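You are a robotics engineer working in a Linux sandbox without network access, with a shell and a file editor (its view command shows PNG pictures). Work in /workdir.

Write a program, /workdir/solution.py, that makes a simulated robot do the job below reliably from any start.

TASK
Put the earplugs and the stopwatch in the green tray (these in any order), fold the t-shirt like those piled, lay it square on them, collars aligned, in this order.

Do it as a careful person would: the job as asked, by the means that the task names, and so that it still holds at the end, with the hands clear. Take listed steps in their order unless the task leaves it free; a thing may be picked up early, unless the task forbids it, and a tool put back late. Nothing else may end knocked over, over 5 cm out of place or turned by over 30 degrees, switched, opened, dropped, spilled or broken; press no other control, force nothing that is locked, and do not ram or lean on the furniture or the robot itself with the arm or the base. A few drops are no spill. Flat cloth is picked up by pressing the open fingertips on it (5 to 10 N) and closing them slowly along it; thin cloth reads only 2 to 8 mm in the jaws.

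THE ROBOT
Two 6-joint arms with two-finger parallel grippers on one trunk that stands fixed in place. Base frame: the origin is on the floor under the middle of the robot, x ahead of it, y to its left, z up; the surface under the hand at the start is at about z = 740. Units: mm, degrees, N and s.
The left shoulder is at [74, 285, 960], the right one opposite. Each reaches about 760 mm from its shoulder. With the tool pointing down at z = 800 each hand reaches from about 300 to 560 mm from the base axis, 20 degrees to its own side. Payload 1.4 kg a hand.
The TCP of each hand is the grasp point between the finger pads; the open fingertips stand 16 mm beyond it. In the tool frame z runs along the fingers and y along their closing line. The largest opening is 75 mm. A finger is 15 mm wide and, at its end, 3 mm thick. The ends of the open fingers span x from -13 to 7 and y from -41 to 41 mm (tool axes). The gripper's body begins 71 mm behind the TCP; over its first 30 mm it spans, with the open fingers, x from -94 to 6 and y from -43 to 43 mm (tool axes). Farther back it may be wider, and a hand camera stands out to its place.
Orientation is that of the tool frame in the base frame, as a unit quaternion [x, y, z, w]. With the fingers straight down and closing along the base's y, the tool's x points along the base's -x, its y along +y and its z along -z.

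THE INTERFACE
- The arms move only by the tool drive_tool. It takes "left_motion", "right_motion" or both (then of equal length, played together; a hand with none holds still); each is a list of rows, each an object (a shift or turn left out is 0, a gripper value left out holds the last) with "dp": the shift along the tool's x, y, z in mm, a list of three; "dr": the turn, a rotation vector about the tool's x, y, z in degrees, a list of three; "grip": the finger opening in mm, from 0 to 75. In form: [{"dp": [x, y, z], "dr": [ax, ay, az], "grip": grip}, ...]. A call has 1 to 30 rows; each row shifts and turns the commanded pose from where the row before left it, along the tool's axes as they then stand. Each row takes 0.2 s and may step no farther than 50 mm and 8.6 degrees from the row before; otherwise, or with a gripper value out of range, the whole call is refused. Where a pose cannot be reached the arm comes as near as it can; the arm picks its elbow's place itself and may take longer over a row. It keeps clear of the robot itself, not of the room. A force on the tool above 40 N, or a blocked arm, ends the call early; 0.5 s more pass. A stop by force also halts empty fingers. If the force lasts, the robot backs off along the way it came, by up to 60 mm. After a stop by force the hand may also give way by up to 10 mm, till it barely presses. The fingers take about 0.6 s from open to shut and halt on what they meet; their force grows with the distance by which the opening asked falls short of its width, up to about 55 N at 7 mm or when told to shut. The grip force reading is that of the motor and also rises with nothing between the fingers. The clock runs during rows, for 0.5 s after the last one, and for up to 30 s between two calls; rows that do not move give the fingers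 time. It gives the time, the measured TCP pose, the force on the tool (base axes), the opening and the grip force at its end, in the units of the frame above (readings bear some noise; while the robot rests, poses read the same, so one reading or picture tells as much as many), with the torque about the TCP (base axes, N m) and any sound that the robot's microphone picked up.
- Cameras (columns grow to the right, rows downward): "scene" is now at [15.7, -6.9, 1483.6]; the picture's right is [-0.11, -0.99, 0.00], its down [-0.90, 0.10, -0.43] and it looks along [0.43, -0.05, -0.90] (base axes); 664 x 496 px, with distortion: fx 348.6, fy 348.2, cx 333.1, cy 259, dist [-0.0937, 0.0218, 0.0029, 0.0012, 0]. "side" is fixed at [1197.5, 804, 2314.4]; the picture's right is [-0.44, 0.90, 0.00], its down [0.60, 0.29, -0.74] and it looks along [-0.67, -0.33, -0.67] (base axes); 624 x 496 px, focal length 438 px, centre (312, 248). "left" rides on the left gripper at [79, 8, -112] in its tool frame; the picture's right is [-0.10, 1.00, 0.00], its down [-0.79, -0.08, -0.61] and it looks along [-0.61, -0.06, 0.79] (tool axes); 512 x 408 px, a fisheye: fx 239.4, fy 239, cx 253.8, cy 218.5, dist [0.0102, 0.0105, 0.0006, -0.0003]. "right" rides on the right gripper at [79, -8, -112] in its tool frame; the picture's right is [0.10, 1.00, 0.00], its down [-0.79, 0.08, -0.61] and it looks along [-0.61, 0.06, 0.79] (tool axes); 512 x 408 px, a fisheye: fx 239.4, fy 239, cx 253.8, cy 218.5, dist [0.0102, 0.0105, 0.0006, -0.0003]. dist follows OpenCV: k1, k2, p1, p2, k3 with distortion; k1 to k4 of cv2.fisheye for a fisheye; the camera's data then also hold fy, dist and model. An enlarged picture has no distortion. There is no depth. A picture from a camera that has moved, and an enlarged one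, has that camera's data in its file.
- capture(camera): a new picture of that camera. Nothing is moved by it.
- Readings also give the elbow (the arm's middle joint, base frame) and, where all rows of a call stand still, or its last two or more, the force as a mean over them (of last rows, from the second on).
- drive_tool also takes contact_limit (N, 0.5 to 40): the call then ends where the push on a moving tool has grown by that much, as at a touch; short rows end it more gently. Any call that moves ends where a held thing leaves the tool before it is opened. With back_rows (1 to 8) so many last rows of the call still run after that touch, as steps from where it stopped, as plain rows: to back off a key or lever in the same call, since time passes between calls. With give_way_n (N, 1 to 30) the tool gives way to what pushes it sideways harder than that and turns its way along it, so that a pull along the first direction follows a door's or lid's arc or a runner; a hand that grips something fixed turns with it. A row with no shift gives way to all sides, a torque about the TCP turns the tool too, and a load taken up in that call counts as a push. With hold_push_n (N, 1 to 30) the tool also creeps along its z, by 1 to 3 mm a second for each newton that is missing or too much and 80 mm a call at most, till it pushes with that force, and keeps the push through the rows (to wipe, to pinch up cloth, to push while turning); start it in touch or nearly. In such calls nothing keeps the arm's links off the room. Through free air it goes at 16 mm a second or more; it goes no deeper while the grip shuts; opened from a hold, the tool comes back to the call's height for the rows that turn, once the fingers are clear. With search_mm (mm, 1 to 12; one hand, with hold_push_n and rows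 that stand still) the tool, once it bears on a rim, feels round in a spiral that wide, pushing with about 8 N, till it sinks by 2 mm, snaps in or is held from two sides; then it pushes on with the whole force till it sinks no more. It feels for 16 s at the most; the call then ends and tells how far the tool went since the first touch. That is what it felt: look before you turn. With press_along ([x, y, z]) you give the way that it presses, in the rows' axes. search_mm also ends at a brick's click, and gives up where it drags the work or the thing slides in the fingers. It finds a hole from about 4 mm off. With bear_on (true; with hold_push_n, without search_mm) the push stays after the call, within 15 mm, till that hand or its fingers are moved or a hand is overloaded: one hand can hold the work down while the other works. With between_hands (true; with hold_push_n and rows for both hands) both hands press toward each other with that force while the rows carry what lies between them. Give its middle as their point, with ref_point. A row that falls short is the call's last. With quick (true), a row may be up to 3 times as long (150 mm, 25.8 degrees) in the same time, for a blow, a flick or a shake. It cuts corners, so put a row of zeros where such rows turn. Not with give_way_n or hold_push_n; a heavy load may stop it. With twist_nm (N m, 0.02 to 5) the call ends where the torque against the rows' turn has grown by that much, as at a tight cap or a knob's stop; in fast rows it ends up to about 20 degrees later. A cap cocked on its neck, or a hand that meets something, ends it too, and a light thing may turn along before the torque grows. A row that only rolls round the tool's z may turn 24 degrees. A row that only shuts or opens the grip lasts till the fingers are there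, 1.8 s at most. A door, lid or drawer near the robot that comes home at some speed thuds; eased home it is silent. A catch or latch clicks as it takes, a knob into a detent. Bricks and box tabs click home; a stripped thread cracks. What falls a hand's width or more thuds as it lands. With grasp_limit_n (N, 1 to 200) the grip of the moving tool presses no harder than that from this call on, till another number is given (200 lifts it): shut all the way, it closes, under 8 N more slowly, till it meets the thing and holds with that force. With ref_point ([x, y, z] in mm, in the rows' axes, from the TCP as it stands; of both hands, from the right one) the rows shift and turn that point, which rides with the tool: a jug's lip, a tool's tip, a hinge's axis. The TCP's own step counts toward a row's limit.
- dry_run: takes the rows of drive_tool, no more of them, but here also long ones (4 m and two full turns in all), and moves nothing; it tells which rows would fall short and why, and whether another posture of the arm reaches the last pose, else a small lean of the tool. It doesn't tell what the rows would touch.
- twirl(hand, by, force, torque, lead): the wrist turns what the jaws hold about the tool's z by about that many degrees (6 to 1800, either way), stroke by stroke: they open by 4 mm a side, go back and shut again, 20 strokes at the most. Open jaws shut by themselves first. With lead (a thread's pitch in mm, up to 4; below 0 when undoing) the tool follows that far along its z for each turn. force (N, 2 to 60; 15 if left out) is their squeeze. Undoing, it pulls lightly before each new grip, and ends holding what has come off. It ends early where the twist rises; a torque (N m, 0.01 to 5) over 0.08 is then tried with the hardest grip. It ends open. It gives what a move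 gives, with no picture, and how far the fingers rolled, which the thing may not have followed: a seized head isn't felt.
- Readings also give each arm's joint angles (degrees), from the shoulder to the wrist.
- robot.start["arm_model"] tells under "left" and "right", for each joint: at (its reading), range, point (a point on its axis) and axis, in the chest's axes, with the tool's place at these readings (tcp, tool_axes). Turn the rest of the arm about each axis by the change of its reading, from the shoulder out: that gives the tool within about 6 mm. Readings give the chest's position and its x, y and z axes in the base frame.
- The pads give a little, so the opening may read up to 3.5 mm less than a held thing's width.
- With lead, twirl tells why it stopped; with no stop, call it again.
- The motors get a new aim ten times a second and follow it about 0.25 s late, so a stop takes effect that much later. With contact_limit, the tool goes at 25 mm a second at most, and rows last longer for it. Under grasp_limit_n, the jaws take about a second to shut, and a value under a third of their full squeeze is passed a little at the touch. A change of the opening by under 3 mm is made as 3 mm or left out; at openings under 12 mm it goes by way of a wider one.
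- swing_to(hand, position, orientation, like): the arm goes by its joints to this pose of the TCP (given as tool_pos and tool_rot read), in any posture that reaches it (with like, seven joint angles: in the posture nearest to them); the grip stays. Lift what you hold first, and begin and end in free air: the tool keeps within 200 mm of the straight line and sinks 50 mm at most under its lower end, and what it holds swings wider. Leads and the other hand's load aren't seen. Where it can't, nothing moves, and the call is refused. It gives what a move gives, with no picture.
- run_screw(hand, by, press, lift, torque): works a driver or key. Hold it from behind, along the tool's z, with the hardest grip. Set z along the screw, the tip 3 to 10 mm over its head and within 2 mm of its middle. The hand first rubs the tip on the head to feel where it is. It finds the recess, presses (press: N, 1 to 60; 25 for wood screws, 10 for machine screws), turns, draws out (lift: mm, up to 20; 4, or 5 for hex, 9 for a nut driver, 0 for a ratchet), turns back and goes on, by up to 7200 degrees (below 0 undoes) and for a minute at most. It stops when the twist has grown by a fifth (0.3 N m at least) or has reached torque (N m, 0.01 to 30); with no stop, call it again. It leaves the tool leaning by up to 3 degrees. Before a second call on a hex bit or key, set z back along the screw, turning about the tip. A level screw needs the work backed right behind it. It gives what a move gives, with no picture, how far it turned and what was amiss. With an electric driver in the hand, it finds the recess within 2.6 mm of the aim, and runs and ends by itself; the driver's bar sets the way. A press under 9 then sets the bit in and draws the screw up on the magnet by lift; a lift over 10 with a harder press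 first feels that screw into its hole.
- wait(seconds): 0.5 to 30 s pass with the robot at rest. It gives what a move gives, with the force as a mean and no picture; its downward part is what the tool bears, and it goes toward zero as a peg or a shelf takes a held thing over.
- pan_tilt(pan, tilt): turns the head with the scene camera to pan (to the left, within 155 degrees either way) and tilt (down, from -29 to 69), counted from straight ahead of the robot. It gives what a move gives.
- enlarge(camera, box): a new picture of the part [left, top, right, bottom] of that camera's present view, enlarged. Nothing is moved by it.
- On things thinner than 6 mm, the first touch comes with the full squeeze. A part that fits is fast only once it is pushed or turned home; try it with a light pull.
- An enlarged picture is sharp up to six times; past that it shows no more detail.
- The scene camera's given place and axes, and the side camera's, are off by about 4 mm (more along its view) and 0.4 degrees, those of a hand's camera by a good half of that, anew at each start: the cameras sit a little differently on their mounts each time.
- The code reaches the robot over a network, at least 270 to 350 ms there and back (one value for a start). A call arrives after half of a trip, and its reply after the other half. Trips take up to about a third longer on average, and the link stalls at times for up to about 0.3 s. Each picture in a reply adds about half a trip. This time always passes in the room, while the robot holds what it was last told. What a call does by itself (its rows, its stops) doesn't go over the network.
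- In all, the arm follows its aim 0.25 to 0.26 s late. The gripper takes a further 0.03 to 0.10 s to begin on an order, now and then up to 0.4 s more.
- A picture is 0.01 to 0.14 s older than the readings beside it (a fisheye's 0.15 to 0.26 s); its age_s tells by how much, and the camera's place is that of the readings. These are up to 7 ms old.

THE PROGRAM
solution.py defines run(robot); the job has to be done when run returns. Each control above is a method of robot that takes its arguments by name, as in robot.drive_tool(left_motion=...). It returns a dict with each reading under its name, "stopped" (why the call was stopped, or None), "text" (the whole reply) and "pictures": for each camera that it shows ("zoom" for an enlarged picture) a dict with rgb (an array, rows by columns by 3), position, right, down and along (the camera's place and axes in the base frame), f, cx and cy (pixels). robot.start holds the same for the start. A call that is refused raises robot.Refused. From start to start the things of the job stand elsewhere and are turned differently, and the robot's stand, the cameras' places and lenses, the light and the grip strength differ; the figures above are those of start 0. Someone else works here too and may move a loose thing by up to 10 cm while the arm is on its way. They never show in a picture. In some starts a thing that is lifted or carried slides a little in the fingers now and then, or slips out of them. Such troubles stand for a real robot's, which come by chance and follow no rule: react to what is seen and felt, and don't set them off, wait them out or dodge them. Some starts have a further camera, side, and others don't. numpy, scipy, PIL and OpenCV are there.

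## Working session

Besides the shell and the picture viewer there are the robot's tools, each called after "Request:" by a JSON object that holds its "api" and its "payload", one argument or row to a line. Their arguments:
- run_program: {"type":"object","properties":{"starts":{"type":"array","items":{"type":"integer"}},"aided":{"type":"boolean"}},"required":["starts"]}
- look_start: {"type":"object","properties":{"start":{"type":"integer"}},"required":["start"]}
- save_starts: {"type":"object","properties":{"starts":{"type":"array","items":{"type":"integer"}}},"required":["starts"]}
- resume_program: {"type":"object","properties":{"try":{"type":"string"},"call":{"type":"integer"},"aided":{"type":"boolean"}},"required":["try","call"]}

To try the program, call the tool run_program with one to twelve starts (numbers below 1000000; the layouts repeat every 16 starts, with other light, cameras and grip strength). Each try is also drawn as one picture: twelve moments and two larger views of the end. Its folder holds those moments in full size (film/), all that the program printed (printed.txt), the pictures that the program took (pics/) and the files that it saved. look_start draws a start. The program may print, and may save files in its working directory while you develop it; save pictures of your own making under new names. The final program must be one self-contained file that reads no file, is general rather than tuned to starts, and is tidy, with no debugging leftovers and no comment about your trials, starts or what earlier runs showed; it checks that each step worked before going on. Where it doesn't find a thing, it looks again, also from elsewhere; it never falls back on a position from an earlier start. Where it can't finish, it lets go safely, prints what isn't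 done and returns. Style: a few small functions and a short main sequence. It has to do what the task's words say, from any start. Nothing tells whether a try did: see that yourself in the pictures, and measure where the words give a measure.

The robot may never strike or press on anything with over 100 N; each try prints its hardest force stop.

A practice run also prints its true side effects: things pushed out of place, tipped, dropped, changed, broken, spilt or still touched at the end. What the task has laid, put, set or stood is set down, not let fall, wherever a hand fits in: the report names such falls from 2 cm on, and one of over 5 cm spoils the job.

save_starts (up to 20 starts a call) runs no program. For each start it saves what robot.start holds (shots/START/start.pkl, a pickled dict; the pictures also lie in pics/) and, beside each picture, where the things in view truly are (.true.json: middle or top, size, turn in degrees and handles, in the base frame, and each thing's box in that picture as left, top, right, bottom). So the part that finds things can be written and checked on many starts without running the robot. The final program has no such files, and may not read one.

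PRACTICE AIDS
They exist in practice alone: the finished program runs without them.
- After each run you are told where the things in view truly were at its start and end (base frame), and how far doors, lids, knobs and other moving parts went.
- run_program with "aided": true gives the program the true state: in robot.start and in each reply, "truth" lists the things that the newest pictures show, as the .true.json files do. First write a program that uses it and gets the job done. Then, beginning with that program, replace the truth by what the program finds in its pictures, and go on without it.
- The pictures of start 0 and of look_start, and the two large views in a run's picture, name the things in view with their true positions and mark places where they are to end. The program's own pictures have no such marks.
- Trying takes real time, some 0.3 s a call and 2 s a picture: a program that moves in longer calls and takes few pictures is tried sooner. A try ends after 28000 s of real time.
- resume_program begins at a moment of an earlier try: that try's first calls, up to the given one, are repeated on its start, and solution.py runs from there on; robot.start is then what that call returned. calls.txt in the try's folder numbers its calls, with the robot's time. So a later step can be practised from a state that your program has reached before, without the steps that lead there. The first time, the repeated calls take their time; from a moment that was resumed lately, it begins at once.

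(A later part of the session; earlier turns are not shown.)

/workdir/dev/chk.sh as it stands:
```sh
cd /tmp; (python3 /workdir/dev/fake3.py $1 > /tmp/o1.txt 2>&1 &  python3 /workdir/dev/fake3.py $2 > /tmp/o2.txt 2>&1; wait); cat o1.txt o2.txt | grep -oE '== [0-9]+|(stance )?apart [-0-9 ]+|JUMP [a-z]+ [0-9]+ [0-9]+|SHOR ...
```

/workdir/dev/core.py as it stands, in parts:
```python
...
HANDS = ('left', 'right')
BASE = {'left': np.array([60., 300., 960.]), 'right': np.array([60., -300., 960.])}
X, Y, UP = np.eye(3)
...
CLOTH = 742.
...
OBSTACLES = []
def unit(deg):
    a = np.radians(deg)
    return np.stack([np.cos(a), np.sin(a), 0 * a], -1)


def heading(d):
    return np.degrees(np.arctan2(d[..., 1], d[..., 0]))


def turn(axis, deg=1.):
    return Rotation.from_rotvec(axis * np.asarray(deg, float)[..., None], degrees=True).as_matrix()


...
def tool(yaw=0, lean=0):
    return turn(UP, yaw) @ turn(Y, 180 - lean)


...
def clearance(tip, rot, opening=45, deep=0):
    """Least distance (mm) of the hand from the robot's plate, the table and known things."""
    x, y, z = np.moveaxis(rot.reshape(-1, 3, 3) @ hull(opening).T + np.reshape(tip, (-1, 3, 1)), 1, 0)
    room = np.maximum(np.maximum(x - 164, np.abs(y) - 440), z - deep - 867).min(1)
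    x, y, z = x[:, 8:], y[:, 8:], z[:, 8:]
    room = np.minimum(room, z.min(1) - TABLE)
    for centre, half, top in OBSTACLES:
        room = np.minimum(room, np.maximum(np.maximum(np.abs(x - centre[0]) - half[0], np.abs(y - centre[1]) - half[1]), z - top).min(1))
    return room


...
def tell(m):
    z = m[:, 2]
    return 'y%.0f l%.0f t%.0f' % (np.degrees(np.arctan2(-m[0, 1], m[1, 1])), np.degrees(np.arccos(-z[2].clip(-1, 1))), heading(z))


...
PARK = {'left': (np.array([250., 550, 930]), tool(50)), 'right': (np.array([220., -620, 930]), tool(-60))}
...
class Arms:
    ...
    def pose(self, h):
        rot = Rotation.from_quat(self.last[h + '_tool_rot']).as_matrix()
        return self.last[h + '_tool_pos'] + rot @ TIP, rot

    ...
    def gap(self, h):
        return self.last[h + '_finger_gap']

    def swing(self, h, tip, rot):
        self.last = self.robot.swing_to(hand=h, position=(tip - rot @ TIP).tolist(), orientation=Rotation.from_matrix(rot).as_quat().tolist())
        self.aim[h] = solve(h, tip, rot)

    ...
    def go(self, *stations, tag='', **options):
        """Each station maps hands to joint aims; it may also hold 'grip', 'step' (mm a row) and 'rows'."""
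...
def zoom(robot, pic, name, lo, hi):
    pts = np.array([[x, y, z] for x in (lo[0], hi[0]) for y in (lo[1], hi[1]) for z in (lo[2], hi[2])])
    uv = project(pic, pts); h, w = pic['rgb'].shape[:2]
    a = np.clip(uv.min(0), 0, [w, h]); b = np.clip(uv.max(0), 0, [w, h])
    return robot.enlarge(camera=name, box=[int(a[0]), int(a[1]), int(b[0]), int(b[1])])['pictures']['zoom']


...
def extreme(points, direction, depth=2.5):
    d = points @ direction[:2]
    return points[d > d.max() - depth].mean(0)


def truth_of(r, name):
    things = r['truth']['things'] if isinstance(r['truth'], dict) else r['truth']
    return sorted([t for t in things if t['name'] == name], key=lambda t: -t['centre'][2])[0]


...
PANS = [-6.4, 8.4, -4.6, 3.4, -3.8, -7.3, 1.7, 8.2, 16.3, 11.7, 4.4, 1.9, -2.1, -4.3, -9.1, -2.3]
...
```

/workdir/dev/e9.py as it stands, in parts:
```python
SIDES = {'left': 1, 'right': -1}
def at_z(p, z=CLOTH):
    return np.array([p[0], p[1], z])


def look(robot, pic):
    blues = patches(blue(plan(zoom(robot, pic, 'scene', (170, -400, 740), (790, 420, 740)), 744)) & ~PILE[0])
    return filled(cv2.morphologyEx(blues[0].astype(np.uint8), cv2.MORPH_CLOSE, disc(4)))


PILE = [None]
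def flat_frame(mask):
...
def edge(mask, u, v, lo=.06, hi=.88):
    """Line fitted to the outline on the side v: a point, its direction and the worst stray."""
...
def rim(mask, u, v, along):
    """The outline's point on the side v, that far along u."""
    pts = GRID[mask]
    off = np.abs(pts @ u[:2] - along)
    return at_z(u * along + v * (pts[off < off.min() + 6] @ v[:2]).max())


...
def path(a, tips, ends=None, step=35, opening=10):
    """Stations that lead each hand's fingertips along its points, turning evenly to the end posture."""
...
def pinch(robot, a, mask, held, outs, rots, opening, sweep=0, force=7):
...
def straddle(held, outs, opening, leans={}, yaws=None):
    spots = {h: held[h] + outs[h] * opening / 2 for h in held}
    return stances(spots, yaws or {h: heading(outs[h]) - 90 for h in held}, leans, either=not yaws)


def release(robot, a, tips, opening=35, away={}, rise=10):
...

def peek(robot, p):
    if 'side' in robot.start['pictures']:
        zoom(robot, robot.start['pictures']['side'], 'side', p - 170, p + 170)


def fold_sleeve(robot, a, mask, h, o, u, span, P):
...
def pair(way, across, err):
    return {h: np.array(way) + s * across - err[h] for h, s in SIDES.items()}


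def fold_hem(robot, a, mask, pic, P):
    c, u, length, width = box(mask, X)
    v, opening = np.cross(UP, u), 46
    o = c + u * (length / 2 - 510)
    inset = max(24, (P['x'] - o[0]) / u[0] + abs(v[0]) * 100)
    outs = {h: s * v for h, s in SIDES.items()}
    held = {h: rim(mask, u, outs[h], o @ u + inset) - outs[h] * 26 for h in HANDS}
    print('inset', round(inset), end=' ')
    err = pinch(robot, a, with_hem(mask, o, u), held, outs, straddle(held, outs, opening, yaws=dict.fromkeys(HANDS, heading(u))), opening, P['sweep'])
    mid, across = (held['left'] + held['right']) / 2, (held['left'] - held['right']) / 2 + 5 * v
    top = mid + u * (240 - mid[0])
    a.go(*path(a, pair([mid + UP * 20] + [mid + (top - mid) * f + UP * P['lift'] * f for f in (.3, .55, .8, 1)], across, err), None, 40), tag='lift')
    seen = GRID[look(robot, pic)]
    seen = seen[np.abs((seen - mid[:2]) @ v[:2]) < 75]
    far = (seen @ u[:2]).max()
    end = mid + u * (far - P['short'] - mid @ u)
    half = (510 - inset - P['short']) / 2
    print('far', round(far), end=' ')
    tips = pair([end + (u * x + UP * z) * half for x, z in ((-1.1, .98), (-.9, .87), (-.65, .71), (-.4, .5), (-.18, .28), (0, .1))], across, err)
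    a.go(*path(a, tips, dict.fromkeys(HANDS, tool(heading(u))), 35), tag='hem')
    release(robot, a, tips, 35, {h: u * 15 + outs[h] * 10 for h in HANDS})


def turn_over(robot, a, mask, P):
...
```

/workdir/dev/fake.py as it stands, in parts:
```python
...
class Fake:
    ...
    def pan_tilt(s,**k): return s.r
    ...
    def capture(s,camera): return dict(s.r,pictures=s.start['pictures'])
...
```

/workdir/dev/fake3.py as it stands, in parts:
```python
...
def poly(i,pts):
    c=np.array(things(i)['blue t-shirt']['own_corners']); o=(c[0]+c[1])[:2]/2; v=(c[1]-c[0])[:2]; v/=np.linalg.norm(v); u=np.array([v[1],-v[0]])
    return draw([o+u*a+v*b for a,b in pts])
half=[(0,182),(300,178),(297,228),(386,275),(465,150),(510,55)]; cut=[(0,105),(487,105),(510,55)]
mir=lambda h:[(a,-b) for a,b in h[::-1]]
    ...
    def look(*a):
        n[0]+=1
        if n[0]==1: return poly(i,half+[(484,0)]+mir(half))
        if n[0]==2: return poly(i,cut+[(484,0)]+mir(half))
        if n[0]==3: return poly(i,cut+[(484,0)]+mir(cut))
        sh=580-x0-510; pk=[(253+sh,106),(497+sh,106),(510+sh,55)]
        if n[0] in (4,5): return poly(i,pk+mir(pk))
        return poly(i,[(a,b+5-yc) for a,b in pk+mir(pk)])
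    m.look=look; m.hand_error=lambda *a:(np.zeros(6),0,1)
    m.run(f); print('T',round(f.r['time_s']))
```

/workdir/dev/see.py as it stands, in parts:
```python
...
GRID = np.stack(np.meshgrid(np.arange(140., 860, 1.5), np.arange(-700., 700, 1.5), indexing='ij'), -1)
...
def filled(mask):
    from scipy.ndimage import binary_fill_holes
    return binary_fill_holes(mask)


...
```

```bash
cd /workdir; python3 - <<'E'
s=open('/workdir/dev/e9.py').read()
head=s[:s.index('def fold_hem(')]
body='''def turn_over(robot, a, mask, pic, o, span, tray_edge, P):
    p, u, stray = edge(mask, X, Y)
    v, opening, bite = np.cross(UP, u), 42, 24
    top = (GRID[mask] @ u[:2]).max()
    cuff = at_z(extreme(GRID[mask], .26 * u - v))
    reach = (p - cuff) @ v
    print('edge', round(reach - span), round(heading(u), 1), round(stray), end=' ')
    outs = dict.fromkeys(HANDS, v)
    held = {h: rim(mask, u, v, top - w) - v * bite for h, w in (('left', 100), ('right', 415))}
    err = pinch(robot, a, mask, held, outs, straddle(held, outs, opening), opening)
    mid, across = (held['left'] + held['right']) / 2, (held['left'] - held['right']) / 2
    across = u * (across @ u + 4)
    mid = mid + v * ((p - mid) @ v - bite)
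    shift = np.array([min(0, 668 - top), 270 - mid[1], 0])
    raised = 40 + max(0, 270 - tray_edge + 50)
    lead = [mid + v * 20 + UP * 15] + [mid + shift * f + UP * (40 + (raised - 40) * f) for f in (.33, .67, 1)]
    a.go(*path(a, pair(lead, across, err)), tag='pull')
    seen = GRID[look(robot, pic, True)]
    seen = seen[(np.abs(seen @ u[:2] - (cuff + shift) @ u) < 70) & (seen[:, 1] > cuff[1] - 20)]
    moved = (at_z(extreme(seen, .26 * u - v)) - cuff) @ v
    print('pull', *shift[:2].round(), 'moved', round(moved), end=' ')
    fold = (cuff @ v + moved) + span - P['second']
    page = reach - span + P['second'] - bite
    hinge = lead[-1] + v * (fold - lead[-1] @ v)
    hinge[2] = CLOTH
    way = [hinge + (v * y + UP * z * P['height']) * page for y, z in ((.45, .75), (.15, .95), (-.15, .95), (-.45, .7), (-.75, .38))] + [hinge - v * (page + P['more']) + UP * 18]
    tips = pair(way, across, err)
    a.go(*path(a, tips, {'right': turn(u, 20) @ a.pose('right')[1]}), tag='page')
    release(robot, a, tips, rise=25)


def lay_on_pile(robot, a, mask, goal, to, P):
    (pl, ul, sl), (pr, ur, sr) = edge(mask, X, Y, .35, .88), edge(mask, X, -Y, .35, .88)
    u = unit(heading(ul + ur))
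    v, opening = np.cross(UP, u), P['bite'] + 20
    pts = GRID[mask]
    top = (pts @ u[:2]).max()
    neck = [at_z(extreme(pts, u + .12 * s * v)) for s in (1, -1)]
    print('strip', round((pl - pr) @ v), round(heading(ul), 1), round(heading(ur), 1), round(sl), round(sr), 'top', round(top), 'off', round((neck[0] + neck[1] - pl - pr) @ v / 2), end=' ')
    outs = {h: s * v for h, s in SIDES.items()}
    held = {h: rim(mask, u, outs[h], top - P['down']) - outs[h] * P['bite'] for h in HANDS}
    rots = straddle(held, outs, opening, yaws=dict.fromkeys(HANDS, heading(u)))
    err = pinch(robot, a, mask, held, outs, rots, opening, P['sweep'])
    mid, half = (held['left'] + held['right']) / 2, (held['left'] - held['right']) @ v / 2 + P['taut']
    hang = 500 - P['down']
    last = np.cross(UP, to)
    fold = goal - to * 122
    def tips(way):
        out = {h: np.array([p + s * w * half for p, w in way]) - err[h] for h, s in SIDES.items()}
        for i, p in enumerate(out['left']):
            back = np.array([-.3, .9, -.3]) * max(0, np.linalg.norm(p - BASE['left']) - 776) / .97
            out['left'][i] += back; out['right'][i] += back
        return out
    def likes(pitch, left, right):
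        return {h: turn(UP, heading(to)) @ turn(X, roll) @ tool(0, pitch) for h, roll in (('left', -left), ('right', right))}
    up = [(mid - u * x + UP * z, v) for x, z in ((0, 20), (25, 110), (75, 210), (135, 310), (190, 410), (215, hang + 55))]
    start = fold + to * 250 + UP * (hang + 18)
    over = [(up[-1][0] + (start - up[-1][0]) * f, unit(heading(v) + (heading(last) - heading(v)) * f)) for f in (.2, .4, .6, .75, .9, 1)]
    collar = 244 - P['down']
    back = [(fold + to * x + UP * (collar + 12 + x + lead), last) for x, lead in ((228, 0), (185, 6), (135, 10), (85, 12), (45, 10), (P['turn'], 0))]
    ahead = [(fold + to * x + UP * z, last) for x, z in ((P['turn'] + 8, collar - 15), (65, collar - 48), (105, collar - 88), (150, collar - 135), (collar, 18))]
    a.go(*path(a, tips(up), dict.fromkeys(HANDS, tool(heading(u), 65)), 40), tag='lift')
    peek(robot, up[-1][0] - UP * 230, 270)
    a.go(*path(a, tips(over), likes(65, 60, 0), 35), {'rows': 2}, tag='carry')
    print('over', *[' '.join(map(str, (tell(a.pose(h)[1]), *(a.pose(h)[0] - tips(over)[h][-1]).round().astype(int), a.gap(h), '|'))) for h in HANDS], end=' ')
    peek(robot, start - UP * 230, 270)
    a.go(*path(a, tips(back), likes(40, 45, 0), 30), tag='back')
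    peek(robot, goal + UP * 100)
    a.go(*path(a, tips(ahead), likes(35, 45, 20), 30), tag='ahead')
    release(robot, a, tips(ahead), 36, {h: s * last * 12 for h, s in SIDES.items()})


def work(robot):
    a = Arms(robot)
    k = PANS.index(robot.start['head pan, tilt'][0])
    pile = truth_of(robot.start, 'folded blue t-shirt')
    pu = unit(pile['yaw'] + 90)
    d = GRID - pile['centre'][:2]
    PILE[0] = (np.abs(d @ pu[:2]) < 150) & (d @ np.cross(UP, pu)[:2] < 112)
    OBSTACLES.append((np.array(pile['centre'][:2]), np.array([130, 120]), 785))
    i = [0, 4, 9, 2, 7, 3, 13, 12, 6, 5, 15, 11].index(k)
    P = {'fold': (102, 106)[i // 6], 'du': (10, 14)[i % 2], 'high': .55, 'second': (100, 108)[i // 2 % 2], 'more': 12, 'height': (.8, 1)[i // 3 % 2],
         'sweep': (0, .7)[(i + i // 2) % 2], 'bite': (24, 34)[(i + i // 4) % 2], 'down': (42, 54)[i // 4 % 2], 'taut': 6, 'turn': 25}
    print(*[f'{k}={v}' for k, v in P.items()])
    for h in HANDS:
        a.swing(h, *PARK[h])
    robot.pan_tilt(pan=0, tilt=62)
    pic = robot.capture(camera='scene')['pictures']['scene']
    mask = look(robot, pic)
    o, u, v, span = flat_frame(mask)
    print('len', round((GRID[mask] @ u[:2]).max() - o @ u), 'span', round(span), end=' ')
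    fold_sleeve(robot, a, mask, 'left', o, u, span, P)
    turn_over(robot, a, look(robot, pic), pic, o, span, o[1] + 9 + 330, P)
    lay_on_pile(robot, a, look(robot, pic), at_z(pile['centre'], 783), pu, P)
    c = np.array(pile['centre'])
    zoom(robot, pic, 'scene', c - [170, 170, 30], c + [170, 170, 30])


def run(robot):
    try:
        work(robot)
    except Exception:
        import traceback
        print('Error', traceback.format_exc()[-300:])
'''
head=head.replace("def peek(robot, p):","def peek(robot, p, r=170):").replace("p - 170, p + 170","p - [r * .6, r * .6, r], p + [r * .6, r * .6, r]")
head=head.replace("def look(robot, pic):","def look(robot, pic, all=False):").replace("    return filled(cv2.morphologyEx(blues[0]","    if all:\n        return sum(b for b in blues[:4] if b.sum() > 800) > 0\n    return filled(cv2.morphologyEx(blues[0]")
open('/workdir/dev/e10.py','w').write(head+body)
f=open('/workdir/dev/fake3.py').read()
a=f.index("        if n[0]==3"); b=f.index("    m.look=look")
f=f[:a]+"""        if n[0]==3: return poly(i,[(a+min(0,168-x0),b+270-yc-81) for a,b in cut+[(484,0)]+mir(half)])
        return poly(i,[(a+min(0,168-x0),b-20-yc) for a,b in cut+[(484,0)]+mir(cut)])
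"""+f[b:]
f=f.replace('(510,55)','(500,55)')
open('/workdir/dev/fake4.py','w').write(f)
E
sed -i 's/fake3/fake4/g' dev/chk.sh; sed -i 's/room = np.minimum(room, z.min(1) - TABLE)/room = np.minimum(room, z.min(1) - TABLE - 8)/' dev/core.py
cat dev/core.py dev/see.py dev/e10.py > solution.py; time sh dev/chk.sh "0 4 9 2 7 3" "13 12 6 5 15 11"; grep -hE "^strip|^edge" /tmp/o1.txt /tmp/o2.txt| sed -E 's/e 0 0 0 at [-0-9 ]+F [-0-9]+//g' | cut -c1-260
```

```text
== 0 gap gap gap T 92 
== 4 gap gap gap T 89 
== 9 gap gap gap T 85 
== 2 gap gap gap T 92 
== 7 gap gap gap T 89 
== 3 gap gap gap T 85 
== 13 gap gap gap T 92 
== 12 gap gap gap T 90 
== 6 gap gap gap T 85 
== 5 gap gap gap T 90 
== 15 gap gap gap T 86 
== 11 gap gap gap T 86
edge 106 2.1 1 l y-2 l36 t-2  | r y170 l4 t170  | gap 4 4 pull -13.0 259.0 moved 259 end y-9 l49 t-18 -4 0 -10 4 | y135 l36 t110 -5 -2 -6 4 |
strip 209 2.0 2.1 1 1 top 665 off 0 l y2 l40 t2  | r y2 l38 t2  | gap 4 4 over y-88 l108 t-39 -1 -6 -14 4 | y2 l66 t1 -3 1 6 4 | end y1 l60 t-46 6 6 -11 4 | y1 l41 t27 8 -1 -3 4 |
edge 105 2.1 1 l y2 l30 t2  | r y174 l2 t174  | gap 4 4 pull -15.0 209.0 moved 209 end y-10 l51 t-33 -4 -1 -10 4 | y142 l26 t122 -5 -3 -7 4 |
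strip 209 2.0 2.1 1 1 top 667 off 0 l y-2 l40 t-2  | r y2 l38 t2  | gap 4 4 over y-60 l101 t-32 -5 -8 -1 4 | y6 l64 t6 1 -3 -5 4 | end y7 l54 t-38 6 5 -10 4 | y5 l41 t31 8 1 -1 4 |
edge 106 2.1 1 l y2 l22 t2  | r y-38 l22 t142  | gap 4 4 pull -19.0 109.0 moved 109 end y-3 l45 t-13 -5 0 -10 4 | y-42 l21 t106 -6 -2 -5 4 |
strip 210 2.1 2.1 1 1 top 671 off -1 l y-2 l40 t-2  | r y2 l40 t2  | gap 4 4 over y2 l80 t-18 -2 -11 -3 4 | y7 l64 t7 4 -2 -4 4 | end y5 l55 t-40 5 -3 -2 4 | y7 l41 t33 8 3 0 4 |
edge 106 2.1 1 l y-2 l36 t-2  | r y170 l4 t170  | gap 4 4 pull -13.0 259.0 moved 259 end y-9 l49 t-18 -5 0 -10 4 | y128 l39 t106 -6 -2 -5 4 |
strip 209 2.0 2.1 1 1 top 665 off 0 l y2 l40 t2  | r y2 l38 t2  | gap 4 4 over y-78 l106 t-44 -4 -10 -17 4 | y-7 l66 t-8 -3 1 6 4 | end y-13 l63 t-52 6 6 -12 4 | y-8 l41 t18 8 0 -2 4 |
edge 105 2.1 1 l y2 l30 t2  | r y174 l2 t174  | gap 4 4 pull -15.0 209.0 moved 209 end y-11 l53 t-33 1 -4 -5 4 | y142 l26 t122 -5 -3 -7 4 |
strip 209 2.0 2.1 1 1 top 667 off 0 l y2 l38 t2  | r y2 l36 t2  | gap 4 4 over y-43 l97 t-26 -5 -9 -1 4 | y11 l64 t11 1 -3 -5 4 | end y12 l54 t-33 6 5 -10 4 | y10 l41 t36 8 0 -2 4 |
edge 106 2.1 1 l y2 l22 t2  | r y-38 l22 t142  | gap 4 4 pull -19.0 109.0 moved 109 end y-2 l43 t-10 -5 0 -9 4 | y-42 l21 t106 -6 -2 -6 4 |
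strip 210 2.1 2.1 1 1 top 671 off -1 l y2 l38 t2  | r y2 l36 t2  | gap 4 4 over y-1 l77 t-25 -1 -12 -15 4 | y-1 l66 t-2 8 -2 3 4 | end y-3 l55 t-48 5 -3 -2 4 | y-1 l41 t25 8 3 1 4 |
edge 106 2.1 1 l y-2 l36 t-2  | r y170 l4 t170  | gap 4 4 pull -13.0 259.0 moved 259 end y-9 l49 t-18 -5 0 -10 4 | y128 l39 t106 -6 -2 -5 4 |
strip 209 2.0 2.1 1 1 top 665 off 0 l y2 l38 t2  | r y2 l36 t2  | gap 4 4 over y-74 l105 t-39 0 -7 -22 4 | y-0 l66 t-1 -3 1 6 4 | end y-6 l68 t-49 6 6 -12 4 | y-1 l41 t25 8 0 -2 4 |
edge 105 2.1 1 l y2 l30 t2  | r y174 l2 t174  | gap 4 4 pull -15.0 209.0 moved 209 end y-10 l51 t-33 -4 -1 -11 4 | y143 l22 t127 -5 -3 -7 4 |
strip 209 2.0 2.1 1 1 top 667 off 0 l y2 l38 t2  | r y2 l36 t2  | gap 4 4 over y-83 l109 t-42 -3 -5 -3 4 | y-3 l64 t-3 1 -3 -5 4 | end y-2 l53 t-48 6 6 -11 4 | y-4 l41 t22 8 -1 -2 4 |
edge 106 2.1 1 l y2 l22 t2  | r y-38 l22 t142  | gap 4 4 pull -19.0 109.0 moved 109 end y-2 l43 t-10 -5 0 -9 4 | y-42 l21 t106 -6 -2 -6 4 |
strip 210 2.1 2.1 1 1 top 671 off -1 l y-2 l40 t-2  | r y2 l40 t2  | gap 4 4 over y-3 l81 t-23 -2 -11 -4 4 | y3 l65 t2 6 -3 0 4 | end y1 l55 t-44 5 -3 -2 4 | y3 l41 t29 8 3 0 4 |
edge 105 2.1 1 l y2 l42 t2  | r y174 l12 t-6  | gap 4 4 pull -66.0 209.0 moved 210 end y-7 l46 t-20 -4 0 -10 4 | y136 l34 t113 -5 -2 -6 4 |
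strip 210 2.0 2.0 1 1 top 668 off 0 l y-2 l40 t-2  | r y2 l38 t2  | gap 4 4 over y-71 l107 t-40 6 -4 -19 4 | y-5 l66 t-5 -3 0 7 4 | end y-5 l53 t-51 1 5 -12 4 | y-5 l41 t21 8 1 -1 4 |
edge 106 2.1 1 l y2 l22 t2  | r y-38 l22 t142  | gap 4 4 pull -19.0 109.0 moved 109 end y-3 l45 t-13 -5 0 -10 4 | y-42 l21 t106 -6 -2 -5 4 |
strip 210 2.1 2.1 1 1 top 671 off -1 l y-2 l40 t-2  | r y2 l40 t2  | gap 4 4 over y-51 l95 t-40 5 -3 -4 4 | y-16 l66 t-17 8 -3 3 4 | end y-17 l53 t-63 1 4 -10 4 | y-17 l41 t9 7 -3 1 4 |
edge 106 2.1 1 l y2 l34 t2  | r y30 l28 t30  | gap 4 4 pull -69.0 109.0 moved 109 end y-5 l44 t-16 -5 0 -10 4 | y63 l42 t86 -6 -2 -5 4 |
strip 210 2.0 2.0 1 1 top 671 off 0 l y2 l42 t2  | r y2 l40 t2  | gap 4 4 over y-56 l99 t-35 -3 -8 -1 4 | y-5 l65 t-6 5 -3 -2 4 | end y-7 l55 t-52 5 -1 -3 4 | y-5 l41 t21 8 2 0 4 |
real	0m46.036s
user	1m27.383s
sys	0m2.295s
```

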